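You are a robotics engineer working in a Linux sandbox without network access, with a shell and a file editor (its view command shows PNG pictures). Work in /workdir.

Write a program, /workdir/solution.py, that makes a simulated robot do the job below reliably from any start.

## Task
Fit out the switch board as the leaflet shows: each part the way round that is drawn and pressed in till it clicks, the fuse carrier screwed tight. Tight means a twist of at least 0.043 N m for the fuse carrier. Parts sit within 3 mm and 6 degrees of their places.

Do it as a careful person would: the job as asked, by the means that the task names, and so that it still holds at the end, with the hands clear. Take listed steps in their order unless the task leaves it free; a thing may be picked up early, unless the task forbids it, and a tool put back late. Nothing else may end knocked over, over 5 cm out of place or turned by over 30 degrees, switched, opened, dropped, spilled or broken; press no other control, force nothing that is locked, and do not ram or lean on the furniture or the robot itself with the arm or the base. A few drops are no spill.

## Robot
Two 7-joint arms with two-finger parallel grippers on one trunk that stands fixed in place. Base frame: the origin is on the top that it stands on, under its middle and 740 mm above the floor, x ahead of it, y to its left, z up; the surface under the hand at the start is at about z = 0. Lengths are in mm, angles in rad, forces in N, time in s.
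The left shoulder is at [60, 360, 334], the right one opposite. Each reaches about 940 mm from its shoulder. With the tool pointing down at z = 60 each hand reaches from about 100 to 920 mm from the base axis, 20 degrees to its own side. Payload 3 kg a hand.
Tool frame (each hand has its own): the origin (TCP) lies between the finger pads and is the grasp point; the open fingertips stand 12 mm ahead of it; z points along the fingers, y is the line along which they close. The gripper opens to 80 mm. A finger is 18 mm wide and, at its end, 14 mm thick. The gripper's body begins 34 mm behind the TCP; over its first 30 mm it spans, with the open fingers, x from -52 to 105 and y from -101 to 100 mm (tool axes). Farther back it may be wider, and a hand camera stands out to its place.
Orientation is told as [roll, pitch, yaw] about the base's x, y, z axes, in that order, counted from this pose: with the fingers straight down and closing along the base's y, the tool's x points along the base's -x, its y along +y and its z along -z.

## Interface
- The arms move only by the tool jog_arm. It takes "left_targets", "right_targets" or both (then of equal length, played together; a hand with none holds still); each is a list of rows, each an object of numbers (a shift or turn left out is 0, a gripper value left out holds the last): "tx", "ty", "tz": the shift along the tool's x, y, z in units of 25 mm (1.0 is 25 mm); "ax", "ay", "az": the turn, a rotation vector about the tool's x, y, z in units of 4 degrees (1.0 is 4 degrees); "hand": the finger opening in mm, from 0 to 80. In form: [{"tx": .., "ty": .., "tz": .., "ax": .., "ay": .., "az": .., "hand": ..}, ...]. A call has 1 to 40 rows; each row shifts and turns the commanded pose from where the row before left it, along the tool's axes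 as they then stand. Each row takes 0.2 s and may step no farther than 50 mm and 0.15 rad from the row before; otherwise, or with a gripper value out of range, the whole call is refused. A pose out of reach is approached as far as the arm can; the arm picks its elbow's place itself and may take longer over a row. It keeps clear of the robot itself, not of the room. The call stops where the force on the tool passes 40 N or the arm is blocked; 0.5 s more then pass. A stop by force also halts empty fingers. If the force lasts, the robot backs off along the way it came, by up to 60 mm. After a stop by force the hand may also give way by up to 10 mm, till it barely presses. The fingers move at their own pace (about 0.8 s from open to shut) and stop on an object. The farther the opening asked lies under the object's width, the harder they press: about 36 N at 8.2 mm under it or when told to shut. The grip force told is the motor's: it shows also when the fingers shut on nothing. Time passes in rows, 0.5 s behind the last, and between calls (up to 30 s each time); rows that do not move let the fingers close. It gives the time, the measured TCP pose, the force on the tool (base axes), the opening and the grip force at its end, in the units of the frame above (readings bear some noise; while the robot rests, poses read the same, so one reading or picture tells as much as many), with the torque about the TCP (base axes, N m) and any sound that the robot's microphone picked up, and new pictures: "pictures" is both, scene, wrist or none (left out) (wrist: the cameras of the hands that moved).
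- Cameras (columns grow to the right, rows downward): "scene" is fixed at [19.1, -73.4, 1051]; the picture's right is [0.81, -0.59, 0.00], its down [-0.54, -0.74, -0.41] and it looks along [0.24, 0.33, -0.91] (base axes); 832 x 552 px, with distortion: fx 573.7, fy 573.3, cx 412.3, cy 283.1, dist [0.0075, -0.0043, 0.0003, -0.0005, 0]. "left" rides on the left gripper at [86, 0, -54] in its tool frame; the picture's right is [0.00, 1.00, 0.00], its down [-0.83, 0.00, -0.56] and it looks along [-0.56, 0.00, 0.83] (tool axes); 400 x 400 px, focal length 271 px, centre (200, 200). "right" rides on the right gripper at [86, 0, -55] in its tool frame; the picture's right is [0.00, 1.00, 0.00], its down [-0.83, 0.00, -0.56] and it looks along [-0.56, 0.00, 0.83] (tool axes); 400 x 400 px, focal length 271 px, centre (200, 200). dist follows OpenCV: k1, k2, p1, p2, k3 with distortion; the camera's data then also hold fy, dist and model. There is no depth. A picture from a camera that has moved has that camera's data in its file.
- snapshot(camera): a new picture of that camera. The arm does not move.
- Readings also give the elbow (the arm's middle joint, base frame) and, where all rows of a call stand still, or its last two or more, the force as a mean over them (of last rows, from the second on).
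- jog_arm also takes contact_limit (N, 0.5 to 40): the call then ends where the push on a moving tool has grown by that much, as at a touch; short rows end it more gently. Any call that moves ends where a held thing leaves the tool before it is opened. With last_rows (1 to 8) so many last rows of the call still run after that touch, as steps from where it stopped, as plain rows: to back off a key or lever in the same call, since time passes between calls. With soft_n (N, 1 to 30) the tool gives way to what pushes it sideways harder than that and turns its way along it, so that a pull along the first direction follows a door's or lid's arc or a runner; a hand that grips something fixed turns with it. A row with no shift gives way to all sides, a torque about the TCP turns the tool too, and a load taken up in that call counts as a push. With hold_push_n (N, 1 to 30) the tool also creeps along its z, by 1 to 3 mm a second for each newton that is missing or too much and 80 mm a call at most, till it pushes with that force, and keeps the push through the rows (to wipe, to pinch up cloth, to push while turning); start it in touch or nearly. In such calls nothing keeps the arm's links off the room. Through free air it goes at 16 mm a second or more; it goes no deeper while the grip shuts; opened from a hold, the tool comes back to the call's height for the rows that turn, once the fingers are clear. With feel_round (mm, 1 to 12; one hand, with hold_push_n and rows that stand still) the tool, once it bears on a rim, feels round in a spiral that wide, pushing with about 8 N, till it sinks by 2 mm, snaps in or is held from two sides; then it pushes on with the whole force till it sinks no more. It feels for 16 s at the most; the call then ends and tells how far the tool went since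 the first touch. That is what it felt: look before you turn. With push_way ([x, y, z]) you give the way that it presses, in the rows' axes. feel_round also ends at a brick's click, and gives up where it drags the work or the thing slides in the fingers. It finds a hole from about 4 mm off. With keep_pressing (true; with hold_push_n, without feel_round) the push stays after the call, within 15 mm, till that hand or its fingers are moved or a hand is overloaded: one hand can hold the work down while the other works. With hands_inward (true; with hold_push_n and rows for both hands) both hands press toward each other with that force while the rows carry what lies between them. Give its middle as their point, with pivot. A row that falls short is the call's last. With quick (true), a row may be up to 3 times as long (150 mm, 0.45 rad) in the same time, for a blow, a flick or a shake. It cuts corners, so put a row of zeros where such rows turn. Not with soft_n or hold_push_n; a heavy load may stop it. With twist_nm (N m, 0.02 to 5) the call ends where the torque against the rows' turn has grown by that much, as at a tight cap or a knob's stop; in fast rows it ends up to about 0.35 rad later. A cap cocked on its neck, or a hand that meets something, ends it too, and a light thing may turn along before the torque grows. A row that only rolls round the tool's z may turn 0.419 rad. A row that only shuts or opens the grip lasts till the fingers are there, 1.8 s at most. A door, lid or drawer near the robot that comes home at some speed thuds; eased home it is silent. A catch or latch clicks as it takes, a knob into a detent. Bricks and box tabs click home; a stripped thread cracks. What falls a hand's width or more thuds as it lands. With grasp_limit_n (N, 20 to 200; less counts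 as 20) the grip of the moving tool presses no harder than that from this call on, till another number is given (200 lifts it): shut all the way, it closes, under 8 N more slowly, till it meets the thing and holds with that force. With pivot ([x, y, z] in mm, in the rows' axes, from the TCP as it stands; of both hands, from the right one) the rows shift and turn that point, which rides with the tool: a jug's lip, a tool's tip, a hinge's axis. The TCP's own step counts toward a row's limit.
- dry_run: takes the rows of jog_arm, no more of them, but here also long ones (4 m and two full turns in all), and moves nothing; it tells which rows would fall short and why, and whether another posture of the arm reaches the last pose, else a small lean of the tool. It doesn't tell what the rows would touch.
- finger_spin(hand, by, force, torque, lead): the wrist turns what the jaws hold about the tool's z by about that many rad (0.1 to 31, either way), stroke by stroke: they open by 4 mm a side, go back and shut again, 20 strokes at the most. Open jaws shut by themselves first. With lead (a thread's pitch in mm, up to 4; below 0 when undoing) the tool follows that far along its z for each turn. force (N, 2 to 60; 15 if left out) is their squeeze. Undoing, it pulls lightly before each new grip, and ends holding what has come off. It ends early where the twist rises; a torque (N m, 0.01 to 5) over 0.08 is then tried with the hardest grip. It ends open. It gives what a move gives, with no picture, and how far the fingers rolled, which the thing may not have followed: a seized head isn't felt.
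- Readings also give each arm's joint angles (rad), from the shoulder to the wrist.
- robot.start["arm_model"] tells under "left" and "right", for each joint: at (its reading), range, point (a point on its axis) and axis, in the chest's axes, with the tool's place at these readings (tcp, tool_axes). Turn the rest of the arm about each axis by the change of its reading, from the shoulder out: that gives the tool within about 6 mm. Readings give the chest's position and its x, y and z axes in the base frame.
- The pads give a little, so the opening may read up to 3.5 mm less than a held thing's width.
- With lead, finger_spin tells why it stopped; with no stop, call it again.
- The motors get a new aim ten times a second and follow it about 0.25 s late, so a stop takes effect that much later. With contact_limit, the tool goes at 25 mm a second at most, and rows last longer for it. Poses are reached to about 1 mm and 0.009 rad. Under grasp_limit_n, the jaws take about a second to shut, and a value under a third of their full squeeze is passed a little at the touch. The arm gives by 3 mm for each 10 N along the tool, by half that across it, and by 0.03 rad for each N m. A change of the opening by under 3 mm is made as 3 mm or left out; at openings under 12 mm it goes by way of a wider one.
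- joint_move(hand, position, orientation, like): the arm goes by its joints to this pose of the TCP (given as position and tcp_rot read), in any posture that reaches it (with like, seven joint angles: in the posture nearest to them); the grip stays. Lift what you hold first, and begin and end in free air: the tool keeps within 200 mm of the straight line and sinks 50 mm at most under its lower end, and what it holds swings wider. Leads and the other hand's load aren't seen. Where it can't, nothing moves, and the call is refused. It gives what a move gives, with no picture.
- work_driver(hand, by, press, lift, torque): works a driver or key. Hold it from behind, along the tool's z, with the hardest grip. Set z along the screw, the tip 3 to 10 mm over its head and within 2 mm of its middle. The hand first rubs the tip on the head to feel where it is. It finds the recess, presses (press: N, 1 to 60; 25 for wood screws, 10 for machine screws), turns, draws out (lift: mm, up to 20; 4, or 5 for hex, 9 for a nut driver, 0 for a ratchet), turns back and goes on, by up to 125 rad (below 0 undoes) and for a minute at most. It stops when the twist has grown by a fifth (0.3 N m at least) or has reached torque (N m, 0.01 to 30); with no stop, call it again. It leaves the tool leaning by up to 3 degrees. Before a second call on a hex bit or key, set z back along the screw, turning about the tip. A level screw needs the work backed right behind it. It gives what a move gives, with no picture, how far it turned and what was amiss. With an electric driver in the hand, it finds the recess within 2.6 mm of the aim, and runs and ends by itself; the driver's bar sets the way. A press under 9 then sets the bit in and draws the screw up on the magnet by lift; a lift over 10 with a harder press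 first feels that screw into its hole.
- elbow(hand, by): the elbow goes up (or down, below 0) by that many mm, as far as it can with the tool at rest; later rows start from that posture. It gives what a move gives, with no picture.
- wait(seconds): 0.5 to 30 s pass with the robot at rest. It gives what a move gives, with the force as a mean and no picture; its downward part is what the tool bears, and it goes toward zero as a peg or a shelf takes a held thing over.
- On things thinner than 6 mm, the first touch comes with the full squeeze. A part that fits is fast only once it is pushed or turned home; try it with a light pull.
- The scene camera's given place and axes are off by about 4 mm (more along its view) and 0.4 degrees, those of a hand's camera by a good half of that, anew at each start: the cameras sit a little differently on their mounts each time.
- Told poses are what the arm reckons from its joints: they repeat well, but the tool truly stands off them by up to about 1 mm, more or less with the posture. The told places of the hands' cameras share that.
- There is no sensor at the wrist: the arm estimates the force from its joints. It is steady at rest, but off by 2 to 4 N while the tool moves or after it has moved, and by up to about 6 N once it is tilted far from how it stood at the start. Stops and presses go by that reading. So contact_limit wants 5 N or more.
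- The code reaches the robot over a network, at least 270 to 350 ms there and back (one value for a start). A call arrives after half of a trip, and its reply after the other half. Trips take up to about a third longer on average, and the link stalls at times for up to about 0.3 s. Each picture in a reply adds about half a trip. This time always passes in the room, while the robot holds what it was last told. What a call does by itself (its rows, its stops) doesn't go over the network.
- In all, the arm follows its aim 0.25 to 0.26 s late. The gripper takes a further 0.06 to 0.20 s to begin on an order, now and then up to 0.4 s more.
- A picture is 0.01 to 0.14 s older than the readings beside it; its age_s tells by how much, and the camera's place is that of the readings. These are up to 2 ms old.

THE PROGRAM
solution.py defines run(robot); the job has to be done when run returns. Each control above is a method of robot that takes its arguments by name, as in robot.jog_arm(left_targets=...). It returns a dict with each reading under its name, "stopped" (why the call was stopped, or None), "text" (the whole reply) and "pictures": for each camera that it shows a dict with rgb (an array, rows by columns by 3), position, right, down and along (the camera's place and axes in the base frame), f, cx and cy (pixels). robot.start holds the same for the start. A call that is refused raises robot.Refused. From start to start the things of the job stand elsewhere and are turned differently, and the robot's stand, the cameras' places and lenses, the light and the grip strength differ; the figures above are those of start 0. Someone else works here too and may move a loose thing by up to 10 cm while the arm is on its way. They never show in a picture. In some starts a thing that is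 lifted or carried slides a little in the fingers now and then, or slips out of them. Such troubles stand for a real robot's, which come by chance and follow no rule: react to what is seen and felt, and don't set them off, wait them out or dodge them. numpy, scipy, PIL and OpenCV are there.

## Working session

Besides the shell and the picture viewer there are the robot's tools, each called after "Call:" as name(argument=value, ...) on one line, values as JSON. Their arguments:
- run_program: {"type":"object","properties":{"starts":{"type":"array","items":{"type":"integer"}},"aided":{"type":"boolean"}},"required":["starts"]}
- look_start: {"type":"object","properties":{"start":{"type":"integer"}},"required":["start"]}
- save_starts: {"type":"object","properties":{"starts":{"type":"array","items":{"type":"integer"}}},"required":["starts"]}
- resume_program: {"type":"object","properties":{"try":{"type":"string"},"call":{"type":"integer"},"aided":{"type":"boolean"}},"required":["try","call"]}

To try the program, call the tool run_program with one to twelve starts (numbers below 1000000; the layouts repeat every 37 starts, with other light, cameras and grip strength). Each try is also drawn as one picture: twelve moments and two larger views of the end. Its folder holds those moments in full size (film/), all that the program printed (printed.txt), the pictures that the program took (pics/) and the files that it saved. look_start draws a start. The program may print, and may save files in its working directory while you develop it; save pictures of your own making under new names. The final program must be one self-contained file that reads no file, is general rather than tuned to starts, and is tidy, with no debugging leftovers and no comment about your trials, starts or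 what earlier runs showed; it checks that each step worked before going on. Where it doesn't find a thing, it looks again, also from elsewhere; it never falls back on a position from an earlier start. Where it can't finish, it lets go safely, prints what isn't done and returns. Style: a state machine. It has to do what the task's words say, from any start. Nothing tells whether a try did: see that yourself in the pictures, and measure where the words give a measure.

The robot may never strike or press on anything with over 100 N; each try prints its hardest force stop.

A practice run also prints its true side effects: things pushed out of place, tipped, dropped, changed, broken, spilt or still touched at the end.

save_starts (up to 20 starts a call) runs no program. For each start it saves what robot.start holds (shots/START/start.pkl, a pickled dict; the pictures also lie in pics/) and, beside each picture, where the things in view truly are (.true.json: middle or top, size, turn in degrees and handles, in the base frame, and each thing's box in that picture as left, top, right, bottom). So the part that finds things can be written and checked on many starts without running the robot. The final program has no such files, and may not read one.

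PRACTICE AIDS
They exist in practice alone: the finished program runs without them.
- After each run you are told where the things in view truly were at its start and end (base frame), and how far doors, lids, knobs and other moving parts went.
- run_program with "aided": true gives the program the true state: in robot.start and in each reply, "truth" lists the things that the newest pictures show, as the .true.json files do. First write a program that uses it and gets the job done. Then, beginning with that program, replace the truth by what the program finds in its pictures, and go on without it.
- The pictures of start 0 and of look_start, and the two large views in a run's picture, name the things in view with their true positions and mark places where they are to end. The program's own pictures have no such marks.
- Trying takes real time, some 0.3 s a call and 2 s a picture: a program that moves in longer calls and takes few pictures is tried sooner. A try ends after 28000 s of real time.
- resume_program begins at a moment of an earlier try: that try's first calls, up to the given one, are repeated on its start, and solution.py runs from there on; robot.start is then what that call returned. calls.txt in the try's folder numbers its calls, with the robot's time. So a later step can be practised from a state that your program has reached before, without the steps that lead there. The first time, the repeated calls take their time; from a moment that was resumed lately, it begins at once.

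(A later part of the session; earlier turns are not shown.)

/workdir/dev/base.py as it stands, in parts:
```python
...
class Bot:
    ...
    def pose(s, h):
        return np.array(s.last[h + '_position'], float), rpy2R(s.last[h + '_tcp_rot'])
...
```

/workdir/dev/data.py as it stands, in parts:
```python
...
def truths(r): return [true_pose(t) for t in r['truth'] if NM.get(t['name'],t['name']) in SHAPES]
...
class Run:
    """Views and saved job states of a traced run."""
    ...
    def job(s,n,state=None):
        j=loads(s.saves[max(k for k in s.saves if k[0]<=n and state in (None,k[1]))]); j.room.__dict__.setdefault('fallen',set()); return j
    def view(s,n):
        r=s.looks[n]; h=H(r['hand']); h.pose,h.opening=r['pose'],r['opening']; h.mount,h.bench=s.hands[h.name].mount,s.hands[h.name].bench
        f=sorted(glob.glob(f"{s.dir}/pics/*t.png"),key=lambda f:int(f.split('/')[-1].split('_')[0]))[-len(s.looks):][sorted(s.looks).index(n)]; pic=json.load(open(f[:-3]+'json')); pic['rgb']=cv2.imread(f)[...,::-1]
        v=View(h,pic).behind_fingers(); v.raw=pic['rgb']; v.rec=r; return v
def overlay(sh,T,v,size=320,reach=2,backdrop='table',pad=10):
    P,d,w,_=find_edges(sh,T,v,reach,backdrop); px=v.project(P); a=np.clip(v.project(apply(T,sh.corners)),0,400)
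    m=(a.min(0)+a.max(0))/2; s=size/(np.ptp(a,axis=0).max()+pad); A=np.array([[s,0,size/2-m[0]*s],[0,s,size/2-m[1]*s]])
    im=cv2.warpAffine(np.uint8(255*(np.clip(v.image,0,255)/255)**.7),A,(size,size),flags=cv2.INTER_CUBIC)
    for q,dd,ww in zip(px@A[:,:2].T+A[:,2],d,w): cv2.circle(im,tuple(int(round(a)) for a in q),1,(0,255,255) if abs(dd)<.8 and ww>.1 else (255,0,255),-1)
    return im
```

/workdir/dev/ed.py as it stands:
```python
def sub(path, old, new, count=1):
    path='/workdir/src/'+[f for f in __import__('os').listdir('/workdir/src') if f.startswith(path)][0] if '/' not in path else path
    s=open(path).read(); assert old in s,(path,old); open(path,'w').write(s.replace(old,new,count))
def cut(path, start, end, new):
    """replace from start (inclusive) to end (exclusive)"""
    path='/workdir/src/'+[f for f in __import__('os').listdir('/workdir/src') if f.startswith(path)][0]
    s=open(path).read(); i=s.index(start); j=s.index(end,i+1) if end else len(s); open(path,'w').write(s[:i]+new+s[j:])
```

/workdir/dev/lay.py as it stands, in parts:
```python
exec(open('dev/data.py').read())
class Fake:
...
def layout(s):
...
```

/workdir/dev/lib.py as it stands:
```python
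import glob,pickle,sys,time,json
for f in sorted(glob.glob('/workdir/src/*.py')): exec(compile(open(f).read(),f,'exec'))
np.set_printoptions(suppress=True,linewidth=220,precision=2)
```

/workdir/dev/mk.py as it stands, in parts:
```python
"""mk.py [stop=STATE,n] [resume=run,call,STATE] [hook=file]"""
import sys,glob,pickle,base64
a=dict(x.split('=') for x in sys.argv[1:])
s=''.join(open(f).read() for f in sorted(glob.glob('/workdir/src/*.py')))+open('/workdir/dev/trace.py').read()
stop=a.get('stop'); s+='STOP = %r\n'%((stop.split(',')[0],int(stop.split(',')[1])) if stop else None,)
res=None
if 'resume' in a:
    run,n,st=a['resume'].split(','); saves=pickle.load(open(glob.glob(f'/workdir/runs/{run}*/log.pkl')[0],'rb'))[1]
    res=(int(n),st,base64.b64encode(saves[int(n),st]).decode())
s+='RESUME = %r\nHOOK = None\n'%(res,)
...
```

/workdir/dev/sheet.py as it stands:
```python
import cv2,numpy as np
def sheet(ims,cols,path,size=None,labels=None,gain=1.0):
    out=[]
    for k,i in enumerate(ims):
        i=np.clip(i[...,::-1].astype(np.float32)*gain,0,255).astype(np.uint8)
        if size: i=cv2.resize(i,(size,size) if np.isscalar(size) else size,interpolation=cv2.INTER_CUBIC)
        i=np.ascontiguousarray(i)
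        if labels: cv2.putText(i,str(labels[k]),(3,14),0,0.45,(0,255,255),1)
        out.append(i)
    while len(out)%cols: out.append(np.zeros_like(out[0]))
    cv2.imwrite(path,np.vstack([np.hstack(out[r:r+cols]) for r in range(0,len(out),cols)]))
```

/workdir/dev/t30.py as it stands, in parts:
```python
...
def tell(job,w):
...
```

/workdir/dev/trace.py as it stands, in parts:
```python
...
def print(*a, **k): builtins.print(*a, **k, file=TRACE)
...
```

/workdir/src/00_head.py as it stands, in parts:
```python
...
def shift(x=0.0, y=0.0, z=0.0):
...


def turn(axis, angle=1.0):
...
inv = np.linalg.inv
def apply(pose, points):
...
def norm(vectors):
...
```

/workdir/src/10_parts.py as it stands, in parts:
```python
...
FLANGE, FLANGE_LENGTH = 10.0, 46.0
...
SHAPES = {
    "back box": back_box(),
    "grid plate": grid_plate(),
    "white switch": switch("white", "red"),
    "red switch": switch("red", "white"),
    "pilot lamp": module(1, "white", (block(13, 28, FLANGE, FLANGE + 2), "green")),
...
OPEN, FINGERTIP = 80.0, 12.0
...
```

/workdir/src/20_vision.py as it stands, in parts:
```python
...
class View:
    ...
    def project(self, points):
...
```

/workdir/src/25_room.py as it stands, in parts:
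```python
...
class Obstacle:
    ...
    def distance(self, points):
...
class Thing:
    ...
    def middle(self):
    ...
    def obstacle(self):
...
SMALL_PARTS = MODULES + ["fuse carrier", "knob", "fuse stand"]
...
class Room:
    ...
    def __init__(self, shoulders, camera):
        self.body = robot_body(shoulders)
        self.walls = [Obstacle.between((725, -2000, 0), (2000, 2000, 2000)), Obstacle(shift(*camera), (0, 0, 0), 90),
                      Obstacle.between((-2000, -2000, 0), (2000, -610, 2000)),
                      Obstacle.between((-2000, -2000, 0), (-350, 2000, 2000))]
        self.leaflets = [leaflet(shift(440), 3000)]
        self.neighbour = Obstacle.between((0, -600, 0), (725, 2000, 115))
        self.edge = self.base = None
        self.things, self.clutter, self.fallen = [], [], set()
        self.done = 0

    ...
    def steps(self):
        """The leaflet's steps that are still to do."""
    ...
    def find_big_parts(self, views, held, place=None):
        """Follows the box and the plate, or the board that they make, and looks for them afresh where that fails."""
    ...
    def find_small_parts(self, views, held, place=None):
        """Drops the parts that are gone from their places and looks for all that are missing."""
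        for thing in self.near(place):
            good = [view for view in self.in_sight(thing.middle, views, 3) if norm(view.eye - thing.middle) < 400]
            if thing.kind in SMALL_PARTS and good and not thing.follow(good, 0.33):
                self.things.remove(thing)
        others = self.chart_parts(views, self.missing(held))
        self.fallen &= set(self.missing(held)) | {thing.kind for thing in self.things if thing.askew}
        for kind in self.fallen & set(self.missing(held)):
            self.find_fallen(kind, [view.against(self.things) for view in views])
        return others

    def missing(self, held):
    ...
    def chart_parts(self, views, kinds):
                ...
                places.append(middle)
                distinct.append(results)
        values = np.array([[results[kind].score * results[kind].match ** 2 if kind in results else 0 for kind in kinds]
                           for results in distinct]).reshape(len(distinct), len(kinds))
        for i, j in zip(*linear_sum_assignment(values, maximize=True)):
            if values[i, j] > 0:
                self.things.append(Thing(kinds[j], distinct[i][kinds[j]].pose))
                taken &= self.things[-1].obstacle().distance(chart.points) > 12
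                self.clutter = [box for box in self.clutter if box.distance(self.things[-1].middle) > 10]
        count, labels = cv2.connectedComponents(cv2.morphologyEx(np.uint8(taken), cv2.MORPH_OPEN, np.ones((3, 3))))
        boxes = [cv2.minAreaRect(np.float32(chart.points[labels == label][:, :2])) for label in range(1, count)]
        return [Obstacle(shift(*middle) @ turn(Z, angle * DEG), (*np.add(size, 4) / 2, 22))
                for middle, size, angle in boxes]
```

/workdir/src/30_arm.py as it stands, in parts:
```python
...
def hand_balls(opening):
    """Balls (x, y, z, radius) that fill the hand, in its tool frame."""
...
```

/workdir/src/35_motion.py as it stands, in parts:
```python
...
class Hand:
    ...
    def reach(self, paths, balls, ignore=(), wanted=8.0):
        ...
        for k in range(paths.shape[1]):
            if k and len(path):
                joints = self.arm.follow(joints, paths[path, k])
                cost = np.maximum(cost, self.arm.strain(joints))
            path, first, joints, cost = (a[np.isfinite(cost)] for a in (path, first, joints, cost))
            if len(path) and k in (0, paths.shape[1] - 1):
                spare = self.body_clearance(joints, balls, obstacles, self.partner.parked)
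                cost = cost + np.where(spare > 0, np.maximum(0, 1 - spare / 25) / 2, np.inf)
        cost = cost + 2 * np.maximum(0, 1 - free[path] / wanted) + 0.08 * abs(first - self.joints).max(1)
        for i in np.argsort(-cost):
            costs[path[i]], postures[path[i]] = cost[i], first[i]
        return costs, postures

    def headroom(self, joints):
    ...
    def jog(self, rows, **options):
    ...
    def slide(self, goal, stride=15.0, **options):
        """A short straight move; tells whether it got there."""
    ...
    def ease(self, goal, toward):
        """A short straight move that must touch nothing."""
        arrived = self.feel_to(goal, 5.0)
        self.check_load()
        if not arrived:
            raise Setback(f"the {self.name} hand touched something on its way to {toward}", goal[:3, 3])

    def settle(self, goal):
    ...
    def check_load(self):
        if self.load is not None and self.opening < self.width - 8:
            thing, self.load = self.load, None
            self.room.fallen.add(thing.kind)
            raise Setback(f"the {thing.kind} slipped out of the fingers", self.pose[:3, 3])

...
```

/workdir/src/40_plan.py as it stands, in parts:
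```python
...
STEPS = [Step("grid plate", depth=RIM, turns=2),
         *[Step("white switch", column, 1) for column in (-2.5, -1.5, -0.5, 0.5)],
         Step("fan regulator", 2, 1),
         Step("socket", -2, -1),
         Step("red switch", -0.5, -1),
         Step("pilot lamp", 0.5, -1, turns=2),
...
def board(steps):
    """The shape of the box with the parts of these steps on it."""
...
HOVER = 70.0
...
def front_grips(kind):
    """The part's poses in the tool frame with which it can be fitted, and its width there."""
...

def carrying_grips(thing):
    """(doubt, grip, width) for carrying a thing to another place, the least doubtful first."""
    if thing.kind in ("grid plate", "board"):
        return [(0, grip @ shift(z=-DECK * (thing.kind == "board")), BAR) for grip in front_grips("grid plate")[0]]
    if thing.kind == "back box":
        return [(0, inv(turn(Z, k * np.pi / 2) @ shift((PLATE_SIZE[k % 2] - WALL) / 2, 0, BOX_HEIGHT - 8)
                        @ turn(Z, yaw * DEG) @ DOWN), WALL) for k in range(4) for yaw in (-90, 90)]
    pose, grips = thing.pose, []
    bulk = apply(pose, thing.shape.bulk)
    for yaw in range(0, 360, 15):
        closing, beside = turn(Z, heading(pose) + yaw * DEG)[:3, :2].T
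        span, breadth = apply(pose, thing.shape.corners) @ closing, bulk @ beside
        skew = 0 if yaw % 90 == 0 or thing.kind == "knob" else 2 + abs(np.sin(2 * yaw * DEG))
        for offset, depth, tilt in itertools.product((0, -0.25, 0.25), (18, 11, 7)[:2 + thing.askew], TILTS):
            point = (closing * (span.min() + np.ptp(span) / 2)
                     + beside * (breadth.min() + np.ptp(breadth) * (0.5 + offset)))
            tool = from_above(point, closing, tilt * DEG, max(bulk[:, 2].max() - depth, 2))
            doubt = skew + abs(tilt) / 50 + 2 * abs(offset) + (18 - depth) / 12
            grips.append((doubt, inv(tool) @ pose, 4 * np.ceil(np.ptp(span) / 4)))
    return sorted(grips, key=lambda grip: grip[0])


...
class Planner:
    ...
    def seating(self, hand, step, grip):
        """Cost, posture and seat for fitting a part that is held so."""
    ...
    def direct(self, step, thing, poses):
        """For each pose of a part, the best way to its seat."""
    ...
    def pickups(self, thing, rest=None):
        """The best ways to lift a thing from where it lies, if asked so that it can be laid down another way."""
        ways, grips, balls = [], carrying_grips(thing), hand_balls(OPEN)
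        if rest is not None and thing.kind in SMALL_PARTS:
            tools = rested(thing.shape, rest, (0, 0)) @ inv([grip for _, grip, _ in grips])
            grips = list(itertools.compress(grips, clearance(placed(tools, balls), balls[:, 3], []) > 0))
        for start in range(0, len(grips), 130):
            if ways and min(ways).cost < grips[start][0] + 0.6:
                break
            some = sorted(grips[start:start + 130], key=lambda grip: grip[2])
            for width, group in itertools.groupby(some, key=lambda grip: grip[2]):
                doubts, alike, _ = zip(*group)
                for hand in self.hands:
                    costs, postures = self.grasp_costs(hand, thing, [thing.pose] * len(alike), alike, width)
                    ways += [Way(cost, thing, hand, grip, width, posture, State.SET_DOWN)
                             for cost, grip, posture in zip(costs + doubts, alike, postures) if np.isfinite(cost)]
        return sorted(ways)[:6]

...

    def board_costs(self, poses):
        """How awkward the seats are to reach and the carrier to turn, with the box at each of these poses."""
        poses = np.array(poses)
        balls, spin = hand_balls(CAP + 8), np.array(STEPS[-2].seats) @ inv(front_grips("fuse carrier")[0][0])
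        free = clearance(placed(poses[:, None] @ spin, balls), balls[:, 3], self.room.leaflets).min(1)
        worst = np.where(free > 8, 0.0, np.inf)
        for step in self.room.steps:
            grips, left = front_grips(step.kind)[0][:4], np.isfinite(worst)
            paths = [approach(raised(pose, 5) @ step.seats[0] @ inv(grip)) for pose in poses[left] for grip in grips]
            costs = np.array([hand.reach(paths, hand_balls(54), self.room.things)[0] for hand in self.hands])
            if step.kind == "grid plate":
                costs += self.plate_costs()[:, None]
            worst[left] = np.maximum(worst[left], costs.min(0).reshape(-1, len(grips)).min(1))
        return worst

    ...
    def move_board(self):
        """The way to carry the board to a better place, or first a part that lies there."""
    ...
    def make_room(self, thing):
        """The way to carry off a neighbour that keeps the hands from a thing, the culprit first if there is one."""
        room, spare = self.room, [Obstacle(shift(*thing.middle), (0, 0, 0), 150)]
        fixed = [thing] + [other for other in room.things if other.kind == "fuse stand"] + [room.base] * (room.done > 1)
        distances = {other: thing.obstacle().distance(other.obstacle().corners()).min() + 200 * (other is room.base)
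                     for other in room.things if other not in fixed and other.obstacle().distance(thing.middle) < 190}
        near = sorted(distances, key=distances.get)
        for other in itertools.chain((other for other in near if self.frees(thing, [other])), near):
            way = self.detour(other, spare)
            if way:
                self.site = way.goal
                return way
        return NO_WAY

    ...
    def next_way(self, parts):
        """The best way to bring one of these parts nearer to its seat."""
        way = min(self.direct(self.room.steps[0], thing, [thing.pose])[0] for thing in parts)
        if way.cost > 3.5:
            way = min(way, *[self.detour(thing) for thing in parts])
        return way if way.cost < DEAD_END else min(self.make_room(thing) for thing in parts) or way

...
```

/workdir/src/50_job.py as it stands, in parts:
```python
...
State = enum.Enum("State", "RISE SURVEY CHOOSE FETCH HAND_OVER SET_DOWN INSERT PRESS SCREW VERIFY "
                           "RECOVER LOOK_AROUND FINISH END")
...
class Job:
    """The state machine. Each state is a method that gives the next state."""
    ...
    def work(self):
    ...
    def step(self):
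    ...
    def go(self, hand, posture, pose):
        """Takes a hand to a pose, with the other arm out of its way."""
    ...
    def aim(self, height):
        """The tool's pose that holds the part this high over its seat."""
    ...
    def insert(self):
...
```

```bash
cd /workdir && python3 - <<'E'
import sys; sys.path.insert(0,'dev')
from ed import *
# clutter is only given up for a part of its size that has not been moved
sub('25','''                self.clutter = [box for box in self.clutter if box.distance(self.things[-1].middle) > 10]
''','''                self.clutter = [box for box in self.clutter if box.distance(self.things[-1].middle) > 0
                                or box.half.max() > 40 or kinds[j] in self.fallen]
''')
sub('25','''        self.fallen &= set(self.missing(held)) | {thing.kind for thing in self.things if thing.askew}
''','')
sub('25','self.things, self.clutter, self.fallen = [], [], set()','self.things, self.clutter, self.bumps, self.fallen = [], [], [], set()')
# bumps
sub('35','''        cost = cost + 2 * np.maximum(0, 1 - free[path] / wanted) + 0.08 * abs(first - self.joints).max(1)
''','''        cost = cost + 2 * np.maximum(0, 1 - free[path] / wanted) + 0.08 * abs(first - self.joints).max(1)
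        for bump in self.room.bumps:
            near = inv(bump) @ paths[path, -1]
            cost += 2.0 * (norm(near[:, :3, 3]) < 15) * (abs(near[:, 1, 1]) > 0.9) * (near[:, 2, 2] > 0.93)
''')
sub('35','''        if not arrived:
            raise''','''        if not arrived:
            self.room.bumps.append(goal)
            raise''')
# board costs with a margin
sub('40','''    def board_costs(self, poses):
        """How awkward the seats are to reach and the carrier to turn, with the box at each of these poses."""
        poses = np.array(poses)
''','''    def board_costs(self, poses):
        """How awkward the work is with the box at each of these poses, also if it gets shifted a little."""
        poses = np.array(poses)
        costs = self.seat_costs(poses)
        for offset in 8 * np.array([X, -X, Y, -Y]):
            left = costs < 4
            if left.any():
                costs[left] = np.clip(self.seat_costs(shift(*offset) @ poses[left]), costs[left], 4)
        return costs

    def seat_costs(self, poses):
        """How awkward the seats are to reach and the carrier to turn, with the box at each of these poses."""
''')
sub('40','and other.obstacle().distance(thing.middle) < 190}','and other.obstacle().distance(thing.middle) < 160}')
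sub('40','''def carrying_grips(thing):
    """(doubt, grip, width) for carrying a thing to another place, the least doubtful first."""
''','''def carrying_grips(thing, done):
    """(doubt, grip, width) for carrying a thing to another place, the least doubtful first."""
    if thing.kind == "board" and done > 3:
        return [(0, grip @ inv(STEPS[3].seats[0]), FLANGE_LENGTH) for grip in front_grips(STEPS[3].kind)[0]]
''')
sub('40','carrying_grips(thing), hand_balls(OPEN)','carrying_grips(thing, self.room.done), hand_balls(OPEN)')
sub('40','''        way = min(self.direct(self.room.steps[0], thing, [thing.pose])[0] for thing in parts)
''','''        step = self.room.steps[0]
        if np.isinf([self.seating(hand, step, grip)[0] for hand in self.hands for grip in front_grips(step.kind)[0]]).all():
            return self.move_board()
        way = min(self.direct(step, thing, [thing.pose])[0] for thing in parts)
''')
s=open('dev/data.py').read()
s=s.replace("j.room.__dict__.setdefault('fallen',set());","j.room.__dict__.setdefault('fallen',set()); j.room.__dict__.setdefault('bumps',[]);")
open('dev/data.py','w').write(s)
E
cat > dev/t32.py <<'E'
exec(open('dev/lay.py').read())
for s in range(25):
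    job=layout(s); P=job.planner; b=np.array([job.room.base.pose]); t0=time.time()
    print(s,job.room.base.pose[:2,3].round(),P.seat_costs(b),P.board_costs(b),end=' | ',flush=True)
exec(open('dev/t30.py').read().split('for run,n')[0])
R=Run('030_start56'); j=R.job(600,'CHOOSE'); t0=time.time(); tell(j,j.planner.next_way([t for t in j.room.things if t.kind=='socket'])); print(time.time()-t0)
E
python3 dev/t32.py
```

```text
0 [312. 211.] [0.69] [0.69] | 1 [412. 217.] [0.88] [0.89] | 2 [364. 129.] [0.17] [0.17] | 3 [365. 120.] [1.08] [1.08] | 4 [345. 261.] [0.7] [0.7] | 5 [357. 441.] [inf] [inf] | 6 [413. 530.] [inf] [inf] | 7 [308.  80.] [1.5] [1.5] | 8 [358. 112.] [1.18] [1.18] | 9 [415. 456.] [inf] [inf] | 10 [420. 131.] [1.11] [1.14] | 11 [284.  92.] [0.17] [0.24] | 12 [348.  87.] [0.16] [0.16] | 13 [357. 197.] [0.68] [0.68] | 14 [287.  70.] [0.31] [0.4] | 15 [240. 342.] [inf] [inf] | 16 [378. 323.] [1.88] [2.05] | 17 [358. 230.] [1.8] [1.8] | 18 [354. 451.] [inf] [inf] | 19 [358. 430.] [inf] [inf] | 20 [358. 130.] [0.18] [0.18] | 21 [382. 201.] [0.68] [0.68] | 22 [278. 101.] [1.72] [1.72] | 23 [366.  88.] [0.16] [0.16] | 24 [358. 124.] [0.3] [0.31] |   way 3.6 board [414. 384.  39.] left SET_DOWN tool z [-0. -0. -1.] tcp [432. 419.  70.] w 46.0
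     goal [330. 120.   0.] zaxis [0. 0. 1.] tool z [ 0.  0. -1.] tcp [342.  83.  70.]
10.285626411437988
```

```bash
cd /workdir && cat > dev/hpile.py <<'E'
def HOOK(job,R):
    """fault injection: drops every small part once over the board; a part that is not got back is skipped"""
    rng=np.random.default_rng(int(abs(R.start['pictures']['scene']['position'][0])*1000))
    insert,recover=Job.insert,Job.recover; dropped=[]; skipped=[]
    def _insert(self):
        h=self.holder
        if self.step not in dropped and self.step.kind!='grid plate':
            cost,posture,self.seat=self.planner.seating(h,self.step,h.grip)
            if np.isfinite(cost):
                self.worker=h; self.go(h,posture,self.aim(HOVER)); dropped.append(self.step)
                h.slide(shift(*rng.uniform(-35,35,2),rng.uniform(0,40))@h.pose@turn(Y,rng.uniform(-.2,.2))@turn(Z,rng.uniform(-.5,.5)))
                print('INJECT #%d'%R.n,h.load.kind,'at',h.pose[:3,3].round())
                h.jog([{'hand':min(h.opening+14,80.)}]); h.jog([{},{}]); h.jog([{'hand':0.}]); h.check_load()
        return insert(self)
    def _recover(self):
        if self.setbacks>3 and not self.holder:
            st=self.step; print('SKIP',st.kind); skipped.append(st)
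            if len(skipped)>2 or st.kind in('knob',): return State.END
            STEPS.remove(st); SMALL_PARTS.remove(st.kind); self.setbacks=0; self.put_in=False
            for k,later in (('fuse holder','fuse carrier'),('fan regulator','knob')):
                if st.kind==k: STEPS[:]=[s for s in STEPS if s.kind!=later]
            return State.CHOOSE
        return recover(self)
    Job.insert,Job.recover=_insert,_recover
    job.work()
E
python3 dev/mk.py hook=dev/hpile.py
```

```text
(no output)
```

Call:
run_program(starts=[58,60], aided=true)

```text
start 58: the program ran to its end; ended at 3093 s after 1339 calls; force stops 0; side effects: none; picture: runs/031_start58/film.png
truly, at the start (base frame, mm): wooden back box middle [382.0, 201.0, 25.0], turned 84.0 degrees; grid plate middle [402.0, 427.0, 8.0], turned 9.0 degrees; white switch middle [263.0, -20.0, 11.0], turned -88.0 degrees; white switch middle [365.0, 12.0, 11.0], turned 0.0 degrees; white switch middle [458.0, -17.0, 11.0], turned 28.0 degrees; white switch middle [478.0, -254.0, 11.0], turned 48.0 degrees; fan regulator middle [244.0, 61.0, 22.0], turned 40.0 degrees; socket module middle [277.0, -127.0, 16.0], turned -74.0 degrees; red switch middle [196.0, -45.0, 11.0], turned -43.0 degrees; pilot lamp middle [206.0, -121.0, 11.0], turned 44.0 degrees; fuse holder middle [110.0, -130.0, 11.0], turned 75.0 degrees; charging port middle [245.0, 255.0, 11.0], turned -17.0 degrees; fuse carrier middle [106.0, 179.0, 8.0], turned -47.0 degrees; regulator knob middle [159.0, 152.0, 8.0], turned 68.0 degrees; leaflet middle [646.0, 129.0, 133.0], turned -92.0 degrees; drive middle [382.0, 595.0, 58.0], turned -180.0 degrees
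truly, at the end (base frame, mm): wooden back box middle [340.0, 169.0, 25.0], turned 135.0 degrees; grid plate middle [340.0, 169.0, 50.0], turned -45.0 degrees; white switch middle [358.0, 204.0, 54.0], turned -45.0 degrees; white switch middle [341.0, 221.0, 55.0], turned -45.0 degrees; white switch middle [230.0, 106.0, 11.0], turned 56.0 degrees; white switch middle [325.0, 237.0, 55.0], turned -45.0 degrees; fan regulator middle [399.0, 162.0, 58.0], turned -45.0 degrees; socket module middle [280.0, 176.0, 52.0], turned -45.0 degrees; red switch middle [305.0, 151.0, 55.0], turned -45.0 degrees; pilot lamp middle [322.0, 135.0, 53.0], turned 135.0 degrees; fuse holder middle [339.0, 118.0, 53.0], turned -45.0 degrees; charging port middle [355.0, 102.0, 52.0], turned -45.0 degrees; fuse carrier middle [338.0, 118.0, 67.0], turned -65.0 degrees; regulator knob middle [330.0, 187.0, 73.0], turned -138.0 degrees; leaflet middle [646.0, 129.0, 133.0], turned -92.0 degrees; fuse stand middle [247.0, 389.0, 12.0], turned -68.0 degrees
END #1325 3092s fitted 11 cpu 535

start 60: the program ran to its end; ended at 1966 s after 852 calls; force stops 0; side effects: none; picture: runs/031_start60/film.png
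truly, at the start (base frame, mm): wooden back box middle [366.0, 88.0, 25.0], turned -94.0 degrees; grid plate middle [405.0, 312.0, 8.0], turned -81.0 degrees; white switch middle [331.0, -51.0, 11.0], turned 30.0 degrees; white switch middle [464.0, -169.0, 11.0], turned 87.0 degrees; white switch middle [372.0, -169.0, 11.0], turned -135.0 degrees; white switch middle [356.0, -259.0, 11.0], turned 24.0 degrees; fan regulator middle [498.0, 38.0, 22.0], turned -170.0 degrees; socket module middle [423.0, -72.0, 16.0], turned 106.0 degrees; red switch middle [110.0, 32.0, 11.0], turned 180.0 degrees; pilot lamp middle [182.0, -200.0, 11.0], turned 61.0 degrees; fuse holder middle [226.0, 132.0, 11.0], turned 67.0 degrees; charging port middle [107.0, -119.0, 11.0], turned 139.0 degrees; fuse carrier middle [174.0, 199.0, 8.0], turned 71.0 degrees; regulator knob middle [250.0, -122.0, 8.0], turned -137.0 degrees; leaflet middle [644.0, 63.0, 133.0], turned -92.0 degrees; fuse stand middle [263.0, 335.0, 12.0], turned -90.0 degrees
truly, at the end (base frame, mm): wooden back box middle [364.0, 90.0, 25.0], turned -95.0 degrees; grid plate middle [364.0, 90.0, 50.0], turned -95.0 degrees; white switch middle [400.0, 75.0, 55.0], turned -95.0 degrees; white switch middle [404.0, 125.0, 73.0], turned -96.0 degrees; white switch middle [406.0, 145.0, 55.0], turned -95.0 degrees; white switch middle [332.0, 130.0, 35.0], turned -96.0 degrees; fan regulator middle [396.0, 40.0, 58.0], turned -95.0 degrees; socket module middle [421.0, 271.0, 16.0], turned -145.0 degrees; red switch middle [110.0, 32.0, 11.0], turned 180.0 degrees; pilot lamp middle [182.0, -200.0, 11.0], turned 61.0 degrees; fuse holder middle [226.0, 132.0, 11.0], turned 67.0 degrees; charging port middle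 [107.0, -119.0, 11.0], turned 139.0 degrees; fuse carrier middle [174.0, 199.0, 8.0], turned 71.0 degrees; regulator knob middle [250.0, -122.0, 8.0], turned -137.0 degrees; network card middle [328.0, 644.0, 36.0], turned -180.0 degrees; drive middle [382.0, 645.0, 58.0], turned -180.0 degrees
END #852 1966s fitted 4 cpu 215
```

```bash
cd /workdir; for s in 58 60; do python3 dev/show.py 031_start$s | grep -v "Not done" | sed 's/ slipped out of the fingers/ SLIP/' | grep -v SLIP | cut -c1-130 | head -90; done
```

```text
== 031_start58
  Ri Su Fe In Ve:plat Fe Ha
#78 INJECT #82 white switch at [398. 243. 162.]
  Re Lo
#85 CHOOSE: no white switch is in sight
  Re Su
#91 CHOOSE: no white switch is in sight
  Re Su Fe Se Fe Se Fe Se Fe Ha In Ve:swit Fe Se Fe Ha
#270 INJECT #275 white switch at [374. 249. 169.]
  Re Lo Fe Se Fe Ha In Ve:swit Fe Fe Se Fe
#382 INJECT #388 white switch at [385. 216. 165.]
  Re Lo Fe Se Lo Fe In Ve:swit
#448 CHOOSE: neither hand can bring the white switch to its seat
  Re Lo
#448 CHOOSE: neither hand can bring the white switch to its seat
  Re Lo
#458 CHOOSE: neither hand can bring the white switch to its seat
  Re Lo
#468 CHOOSE: neither hand can bring the white switch to its seat
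#468 SKIP white switch
  Fe
#484 FETCH: the right hand touched something on its way to the fan regulator
  Re Lo Fe
#499 FETCH: the right hand touched something on its way to the fan regulator
  Re Lo Fe Se Fe
#533 INJECT #539 fan regulator at [406. 188. 158.]
  Re Lo Fe Se Lo Fe In Ve:regu Fe
#602 INJECT #610 socket at [282. 156. 157.]
  Re Lo Fe
#628 FETCH: the right hand touched something on its way to the socket
  Re Lo Fe Se Lo Fe In
#672  pressed [ 0.21 -0.01 0.85 -0. 0. 0. ]
  Ve:sock Pr Ve:sock Fe Ha
#721 INJECT #726 red switch at [337. 179. 149.]
  Re Lo Fe Se Lo Fe Ha In Ve:swit Fe Ha
#827 INJECT #832 pilot lamp at [291. 130. 168.]
  Re Lo
#843  #843 follow knob False [ 0.22 -0.52 0.22] [0. 0. 0.] 0.0 
  Fe Se Fe Ha Se Fe In
#906  pressed [ 0.76 0.63 9.84 0.02 -0. 0. ]
  Ve:lamp Pr Ve:lamp Fe Ha
#951 INJECT #956 fuse holder at [305. 144. 179.]
  Re Lo Fe Se Lo Fe Se Fe Ha In Ve:hold Fe Ha
#1069 INJECT #1074 charging port at [381. 79. 156.]
  Re Lo Fe Se Fe Ha Se Fe In Ve:port Fe Ha
#1175 INJECT #1180 fuse carrier at [364. 128. 197.]
  Re Lo Fe Se Lo Fe Ha In Sc Ve:carr Fe
#1261  #1261 follow knob False [ 0.47 -0.34 0.48] [0. 0. 0.] 0.0 []
#1261 FETCH: the knob is not where it was
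  Re Lo
#1276  #1276 follow knob False [ 0.25 -0.24 0.25] [0. 0. 0.] 0.0 []
#1276 CHOOSE: no knob is in sight
  Re Su Fe Fe
#1310 INJECT #1316 knob at [377. 140. 184.]
  Re Lo
#1319 CHOOSE: neither hand can bring the knob to its seat
#1319 SKIP knob
#1319 END #1325 3092s fitted 11 cpu 535
== 031_start60
  Ri Su Fe
#35  #35 follow grid plate False [0.04] [0. 0. 0.] 0.0 []
#35 FETCH: the grid plate is not where it was
  Re Lo
#46  #46 follow grid plate False [0.11] [0. 0. 0.] 0.0 []
  Fe In Ve:plat Fe Ha
#92 INJECT #96 white switch at [433. 173. 144.]
  Re Lo
#99 CHOOSE: no white switch is in sight
  Re Su
#132  #132 follow knob False [ 0.23 -0.54 0.23] [0. 0. 0.] 0.0 
  Fe Se Lo Fe Ha In Ve:swit Fe Ha
#230 INJECT #234 white switch at [384. 142. 142.]
  Re Lo Fe
#248  #248 follow white switch False [0.23] [0. 0. 0.] 0.0 []
#248 FETCH: the white switch is not where it was
  Re Lo
#259  #259 follow white switch False [0.16] [0. 0. 0.] 0.0 []
#259 CHOOSE: no white switch is in sight
  Re Su Fe
#289  #289 follow white switch False [0.25] [0. 0. 0.] 0.0 []
#289 FETCH: the fingers met 0 mm where the white switch has 48
#289 SKIP white switch
  Fe
#297  #297 follow white switch False [0.25] [0. 0. 0.] 0.0 []
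#297 FETCH: the fingers met 0 mm where the white switch has 48
  Re Lo
#311  #311 follow white switch False [0.25] [0. 0. 0.] 0.0 []
  Fe Ha
#334 INJECT #337 white switch at [409. 111. 145.]
  Re Lo
#340 CHOOSE: no white switch is in sight
  Re Su Fe
#377  #377 follow white switch False [0.25] [0. 0. 0.] 0.0 []
#377 FETCH: the white switch is not where it was
#377 SKIP white switch
  Fe
#380  #380 follow white switch False [0.26] [0. 0. 0.] 0.0 []
#380 FETCH: the white switch is not where it was
  Re Lo
#392  #392 follow white switch False [0.17] [0. 0. 0.] 0.0 []
  Fe Se Fe Ha
#432 INJECT #437 white switch at [430. 54. 161.]
  Re Lo Fe Se Lo Fe Ha In Ve:swit Fe Fe
#527 INJECT #533 fan regulator at [386. 15. 173.]
  Re Lo Fe Se Fe Ha Se Fe In Ve:regu Fe
#624 INJECT #630 socket at [350. 169. 150.]
  Re Lo Fe Se Lo Fe Se Fe In
#690  #690 follow board False [0.47] [0. 0. 0.] 0.0 
#690 INSERT: the board is not where it was
  Re Lo In
#706  felt [-0.79 -1.76 20.84 -0. -0. 0.02]
#706 INSERT: the socket did not enter its seat
  Re In
#719  felt [-4.45 -0.78 21.27 0. 0. 0.04]
#719 INSERT: the socket did not enter its seat
  Re In
#731  felt [ 2.07 1.67 22.41 0.01 0. -0.01]
#731 INSERT: the socket did not enter its seat
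  Re In
#742  felt [ 1.07 2.1 20.97 0. 0.01 -0. ]
#742 INSERT: the socket did not enter its seat
  Re In
#753  felt [ 3.28 1.13 20.57 0.01 0. -0.02]
#753 INSERT: the socket did not enter its seat
  Re In
#764  felt [ 2.53 0.33 20.89 0. 0. -0.03]
#764 INSERT: the socket did not enter its seat
  Re In
#775  felt [ 1.85 -1.36 21.31 -0. -0. -0.02]
#775 INSERT: the socket did not enter its seat
  Re In
#786  felt [-0.16 1.57 20.74 0. 0.01 0.03]
#786 INSERT: the socket did not enter its seat
  Re In
#797  felt [-0.63 0.13 21.14 -0. 0.01 0.01]
#797 INSERT: the socket did not enter its seat
  Re In
#808  felt [ 2.1 1.53 22.45 0. 0.01 0.03]
#808 INSERT: the socket did not enter its seat
  Re In
#819  felt [ 3.17 -0.1 22.64 0.01 -0. -0. ]
#819 INSERT: the socket did not enter its seat
  Re In
#831  felt [ 1.45 -0.74 21.08 -0. -0. 0.01]
#831 INSERT: the socket did not enter its seat
  Re In
#842  felt [ 2.7 2.05 22.05 0. 0. -0.01]
#842 INSERT: the socket did not enter its seat
```

```bash
cd /workdir && python3 dev/show.py 031_start58 440 520 -v | cut -c1-220 | head -60; python3 dev/show.py 031_start58 1250 1330 -v | cut -c1-220 | head -40; cat > dev/t33.py <<'E'
exec(open('dev/data.py').read())
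R=Run('031_start58')
ims=[];lab=[]
for n in sorted(R.looks):
    if 1255<n<1280 or 1316<n or 833<n<845:
        v=R.view(n); T=[p for k,p in truths(v.rec) if k=='knob']
        if T: ims.append(overlay(SHAPES['knob'],T[0],v,240,pad=40)); lab.append(n)
sheet(ims,5,'/tmp/a.png',labels=lab)
E
python3 dev/t33.py
```

```text
== 031_start58
 #444 jog_arm None {'heard': 'snap'} F [-1.2, -1.8, 14.8] w 45.0
 pressed [ 0.29 0.3 0.26 -0. 0.01 -0. ] snap
#447 1043s VERIFY white switch
 #448 follow board True [0.72] [-0.1 -0.39 0.31] 0.1 
 seen 0.7014925373134329 [-0.24 0.12 -0.21 -0. -0. -0. ] True
CHOOSE: neither hand can bring the white switch to its seat
#448 1043s RECOVER white switch
#448 1043s LOOK_AROUND white switch
 things socket 277,-127; fan regulator 243,61; fuse stand 262,385; pilot lamp 205,-119; red switch 195,-44; fuse holder 110,-128; knob 158,152; fuse carrier 106,179; white switch 567,285 ASK
CHOOSE: neither hand can bring the white switch to its seat
#458 1075s RECOVER white switch
#458 1075s LOOK_AROUND white switch
 things socket 277,-127; fan regulator 243,61; fuse stand 262,385; pilot lamp 205,-119; red switch 195,-44; fuse holder 110,-128; knob 158,152; fuse carrier 106,179; white switch 567,285 ASK
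CHOOSE: neither hand can bring the white switch to its seat
#468 1106s RECOVER white switch
#468 1106s LOOK_AROUND white switch
 things socket 277,-127; fan regulator 243,61; fuse stand 262,385; pilot lamp 205,-119; red switch 195,-44; fuse holder 110,-128; knob 158,152; fuse carrier 106,179; white switch 567,285 ASK
CHOOSE: neither hand can bring the white switch to its seat
SKIP white switch
 way 0.3 fan regulator [244. 62. 21.] right INSERT tilt 0 w 46.0 cpu 3.2
#476 1129s FETCH fan regulator
 #480 follow fan regulator True [ 0.86 -0.85 0.66 0.86] [-0.69 -0.58 0.96] 0.1 
 #482 follow fan regulator True [ 0.78 -0.74 0.67 0.78] [-0.06 -0.35 -0.15] 0.1 
 #483 jog_arm stopped in row 5 (right hand): the force on the tool changed by as much as was asked; the {} F [1.3, -1.2, -0.5] w 60.0
 #484 jog_arm stopped in row 2 (right hand): the force on the tool changed by as much as was asked; the {} F [1.1, -0.9, -1.3] w 60.0
FETCH: the right hand touched something on its way to the fan regulator
#484 1158s RECOVER fan regulator
#485 1159s LOOK_AROUND fan regulator
 things socket 277,-127; fan regulator! 243,61; fuse stand 262,385; pilot lamp 205,-119; red switch 195,-44; fuse holder 110,-128; knob 159,151; fuse carrier 106,179; white switch 567,285 AS
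 way 2.7 fan regulator [244. 61. 21.] right INSERT tilt 0 w 46.0 cpu 3.2
#493 1175s FETCH fan regulator
 #495 follow fan regulator True [ 0.85 -0.8 0.65 0.86] [-0.54 -0.51 0.8 ] 0.1 
 #497 follow fan regulator True [ 0.77 -0.79 0.66 0.77] [ 0.11 0.13 -0.29] 0.1 
 #498 jog_arm stopped in row 5 (right hand): the force on the tool changed by as much as was asked; the {} F [1.3, 0.1, 0.1] w 60.0
 #499 jog_arm stopped in row 2 (right hand): the force on the tool changed by as much as was asked; the {} F [0.9, -1.1, 2.2] w 60.0
FETCH: the right hand touched something on its way to the fan regulator
#499 1193s RECOVER fan regulator
#500 1195s LOOK_AROUND fan regulator
 things socket 277,-127; fan regulator! 243,61; fuse stand 262,385; pilot lamp 205,-119; red switch 195,-44; fuse holder 110,-128; knob 159,151; fuse carrier 106,179; white switch 567,285 AS
 way 2.8 fan regulator [244. 62. 21.] left SET_DOWN tilt 33 w 48.0 cpu 4.3
#511 1225s FETCH fan regulator
 #516 follow fan regulator True [ 0.96 -0.96 0.62 0.96] [0.24 0.37 0.77] 0.1 
 #518 follow fan regulator True [ 0.74 -0.91 0.49 0.75] [-0.05 0.2 -0.08] 0.2 
== 031_start58
 #1252 finger_spin None {'fingers rolled': 6.999, 'strokes': 3} F [0.9, -0.5, 0.7] w 25.1
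 spun 6.999 False 86.8
 #1253 finger_spin the twist at the wrist rose to the torque asked for {'fingers rolled': 5.131, 'strokes': 5} F [1.1, -1.4, -0.2] w 25.1
 spun 5.131 True 85.9
 #1254 finger_spin the twist at the wrist rose to the torque asked for {'fingers rolled': 0.035, 'strokes': 2} F [1.2, -2.2, 0.5] w 25.1
 spun 0.035 True 85.8
#1256 2924s VERIFY fuse carrier
 #1257 follow board True [0.67] [ 0.32 -0.47 0.23] 0.2 
 seen 0.7419354838709677 [ 0.1 -0.13 -1.07 0. 0. 0. ] True
 way 4.1 knob [ 361. -472. 14.] right SET_DOWN tilt 43 w 28.0 cpu 8.6
#1257 2924s FETCH knob
 #1261 follow knob False [ 0.47 -0.34 0.48] [0. 0. 0.] 0.0 []
FETCH: the knob is not where it was
#1261 2940s RECOVER knob
#1261 2940s LOOK_AROUND knob
 #1276 follow knob False [ 0.25 -0.24 0.25] [0. 0. 0.] 0.0 []
 things fuse stand 262,385; white switch 567,285 ASKEW z5; board 339,168 clutter 11
CHOOSE: no knob is in sight
#1276 2973s RECOVER knob
#1276 2973s SURVEY knob
 things fuse stand 247,389; white switch 567,285 ASKEW z5; board 339,169; knob 154,157 clutter 11
 way 0.6 knob [154. 158. 8.] right INSERT tilt 0 w 27.0 cpu 6.4
#1298 3027s FETCH knob
 #1304 follow knob True [ 0.57 -0.82 0.62] [-0.63 -1.8 0.3 ] 8.7 
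 way 0.5 knob [154. 156. 8.] right INSERT tilt 0 w 27.0 cpu 6.3
#1305 3053s FETCH knob
 #1308 follow knob True [ 0.7 -0.85 0.68] [0. 0.38 0.01] 4.9 
 #1310 follow knob True [ 0.42 -0.81 0.41] [-0.61 -0.61 -0.02] 1.2 
INJECT #1316 knob at [377. 140. 184.]
 #1317 jog_arm None {'heard': 'thud'} F [2.9, -1.2, 0.2] w 40.3
INSERT: the knob slipped out of the fingers
#1319 3080s RECOVER knob
#1319 3080s LOOK_AROUND knob
 things fuse stand 247,389; white switch 567,285 ASKEW z5; board 340,169; knob 31,264 ASKEW z41 clutter 11
CHOOSE: neither hand can bring the knob to its seat
SKIP knob
END #1325 3092s fitted 11 cpu 535
```

View /tmp/a.png

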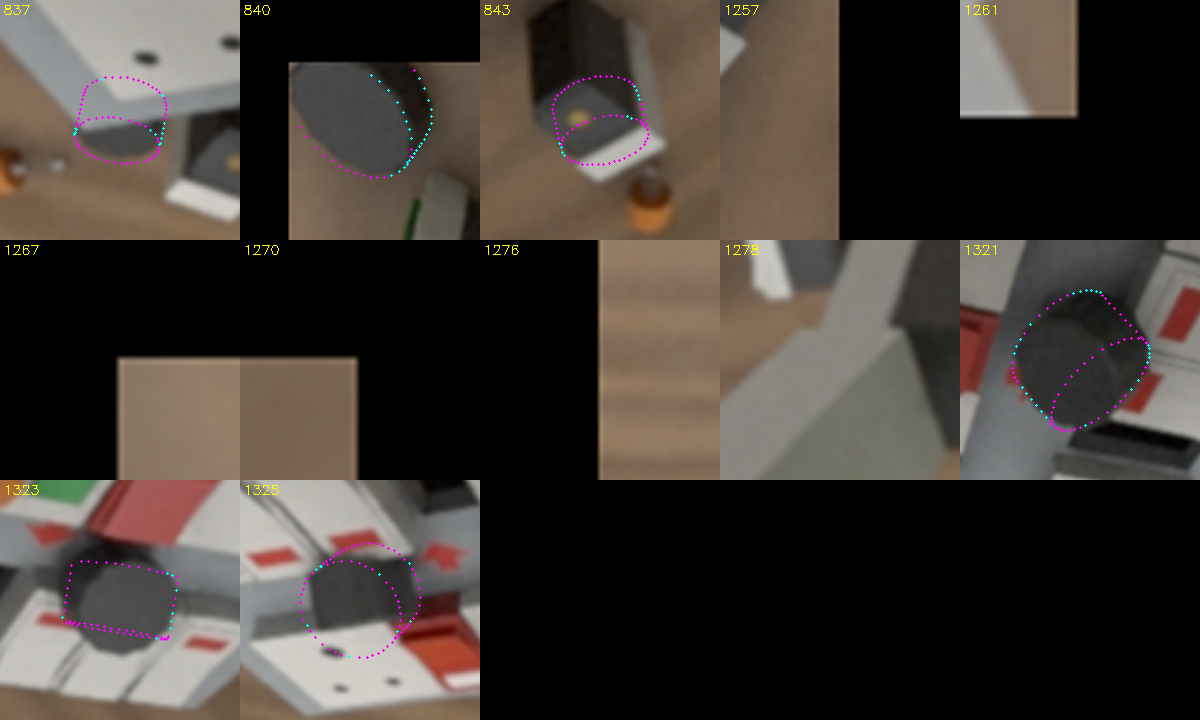

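```bash
cd /workdir && cat > dev/drops.py <<'E'
"""drops.py RUNS : replays the look-around after every slip and compares with the truth"""
exec(open('dev/data.py').read())
import re
def cases(name):
    R=Run(name); keys=sorted(R.saves,key=lambda k:k[0]); 
    for l in open(R.dir+'/trace.txt').read().split('\n#'):
        pass
    txt=open(R.dir+'/trace.txt').read()
    for m in re.finditer(r'the ([a-z ]+) slipped out of the fingers\n(?:.*\n){0,3}?#(\d+) \d+s LOOK_AROUND',txt):
        kind,n=m[1],int(m[2])
        if kind not in SMALL_PARTS: continue
        end=min(k[0] for k in keys if k[0]>n)
        yield R,kind,n,[R.view(k) for k in sorted(R.looks) if n<k<=end]
def truth_of(R,kind,n,job,views):
    T=[p for v in views for k,p in truths(v.rec) if k==kind]
    known=[t.middle for t in job.room.things if t.kind==kind]+[apply(job.room.base.pose@s.seats[0],SHAPES[kind].middle) for s in STEPS[:job.room.done] if s.kind==kind]
    for p in T:
        m=apply(p,SHAPES[kind].middle)
        if all(norm(m-k)>6 for k in known): return p,m
    return None,None
if __name__=='__main__':
  ims=[];lab=[]
  for name in sys.argv[1:]:
    name,*only=name.split(':')
    for R,kind,n,views in cases(name):
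        if only and str(n) not in only: continue
        job=R.job(n,'LOOK_AROUND'); room=job.room
        room.things=[t for t in room.things if not t.askew]
        room.missing=lambda held,room=room,kind=kind,old=list(room.things): ([] if any(t.kind==kind and t not in old for t in room.things) else [kind])+[t.kind for t in old if t not in room.things]
        p,m=truth_of(R,kind,n,job,views); before=list(room.things); t0=time.time()
        room.find_big_parts(views,[],job.place*(1,1,0)); room.find_small_parts(views,[],job.place*(1,1,0))
        new=[t for t in room.things if t not in before]; gone=[t.kind for t in before if t not in room.things]
        print(name[-2:],n,kind,'true',None if m is None else m.round(),'|',[(t.kind,t.middle.round().tolist(),t.askew,round(t.pose[2,2],2)) for t in new],'err %.1f'%min([norm(t.middle-m) for t in new if m is not None],default=999),'gone',gone,'%.0fs'%(time.time()-t0),flush=True)
        if m is not None:
            t=next((t for t in new if norm(t.middle-m)<30),None)
            v=sorted(views,key=lambda v:norm(v.project(m)-200))[0]
            ims.append(overlay(SHAPES[kind],p if t is None else t.pose,v,200,pad=30,backdrop=None)); lab.append(f"{name[-2:]} {n}"+' LOST'*(t is None))
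  sheet(ims,6,'/tmp/a.png',labels=lab)
E
python3 dev/drops.py 031_start58 031_start60
```

```text
58 85 white switch true [305. 174.  74.] | [] err 999.0 gone [] 8s
58 278 white switch true [315. 450.  18.] | [('white switch', [317.0, 446.0, 18.0], False, np.float64(1.0))] err 4.1 gone [] 2s
58 391 white switch true [385. 216.  76.] | [('white switch', [385.0, 216.0, 76.0], True, np.float64(1.0))] err 0.7 gone [] 8s
58 542 fan regulator true [407. 186.  80.] | [('fan regulator', [408.0, 186.0, 79.0], True, np.float64(1.0))] err 1.4 gone [] 11s
58 613 socket true [297. 143.  74.] | [('socket', [298.0, 143.0, 73.0], True, np.float64(1.0))] err 1.0 gone [] 11s
58 729 red switch true [296. 147.  74.] | [('red switch', [296.0, 147.0, 74.0], True, np.float64(-0.58))] err 0.6 gone [] 9s
58 835 pilot lamp true [186. 132.  22.] | [('pilot lamp', [187.0, 132.0, 21.0], False, np.float64(0.12)), ('knob', [361.0, -472.0, 14.0], False, np.float64(0.0))] err 1.0 gone ['knob'] 4s
58 959 fuse holder true [271.  -4.  16.] | [('fuse holder', [271.0, -4.0, 16.0], False, np.float64(-1.0))] err 0.5 gone [] 4s
58 1077 charging port true [386.  24.  22.] | [('charging port', [386.0, 24.0, 22.0], False, np.float64(0.13))] err 0.7 gone [] 3s
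58 1183 fuse carrier true [369. 149.  69.] | [('fuse carrier', [369.0, 149.0, 69.0], True, np.float64(-0.2))] err 0.4 gone [] 5s
58 1319 knob true [330. 187.  73.] | [('knob', [32.0, 264.0, 41.0], True, np.float64(-0.32))] err 309.6 gone [] 6s
60 99 white switch true [434. 128.  69.] | [] err 999.0 gone [] 13s
60 237 white switch true [328. 134.  34.] | [('white switch', [512.0, -355.0, 24.0], True, np.float64(0.51))] err 522.8 gone [] 9s
60 340 white switch true [406. 122.  75.] | [] err 999.0 gone [] 10s
60 440 white switch true [324.  50.  69.] | [('white switch', [324.0, 51.0, 68.0], True, np.float64(0.09))] err 0.8 gone [] 11s
60 536 fan regulator true [337. -40.  23.] | [('fan regulator', [338.0, -40.0, 22.0], False, np.float64(0.13))] err 1.0 gone [] 3s
60 633 socket true [349. 162.  74.] | [('socket', [349.0, 162.0, 74.0], True, np.float64(1.0))] err 0.3 gone [] 13s
```

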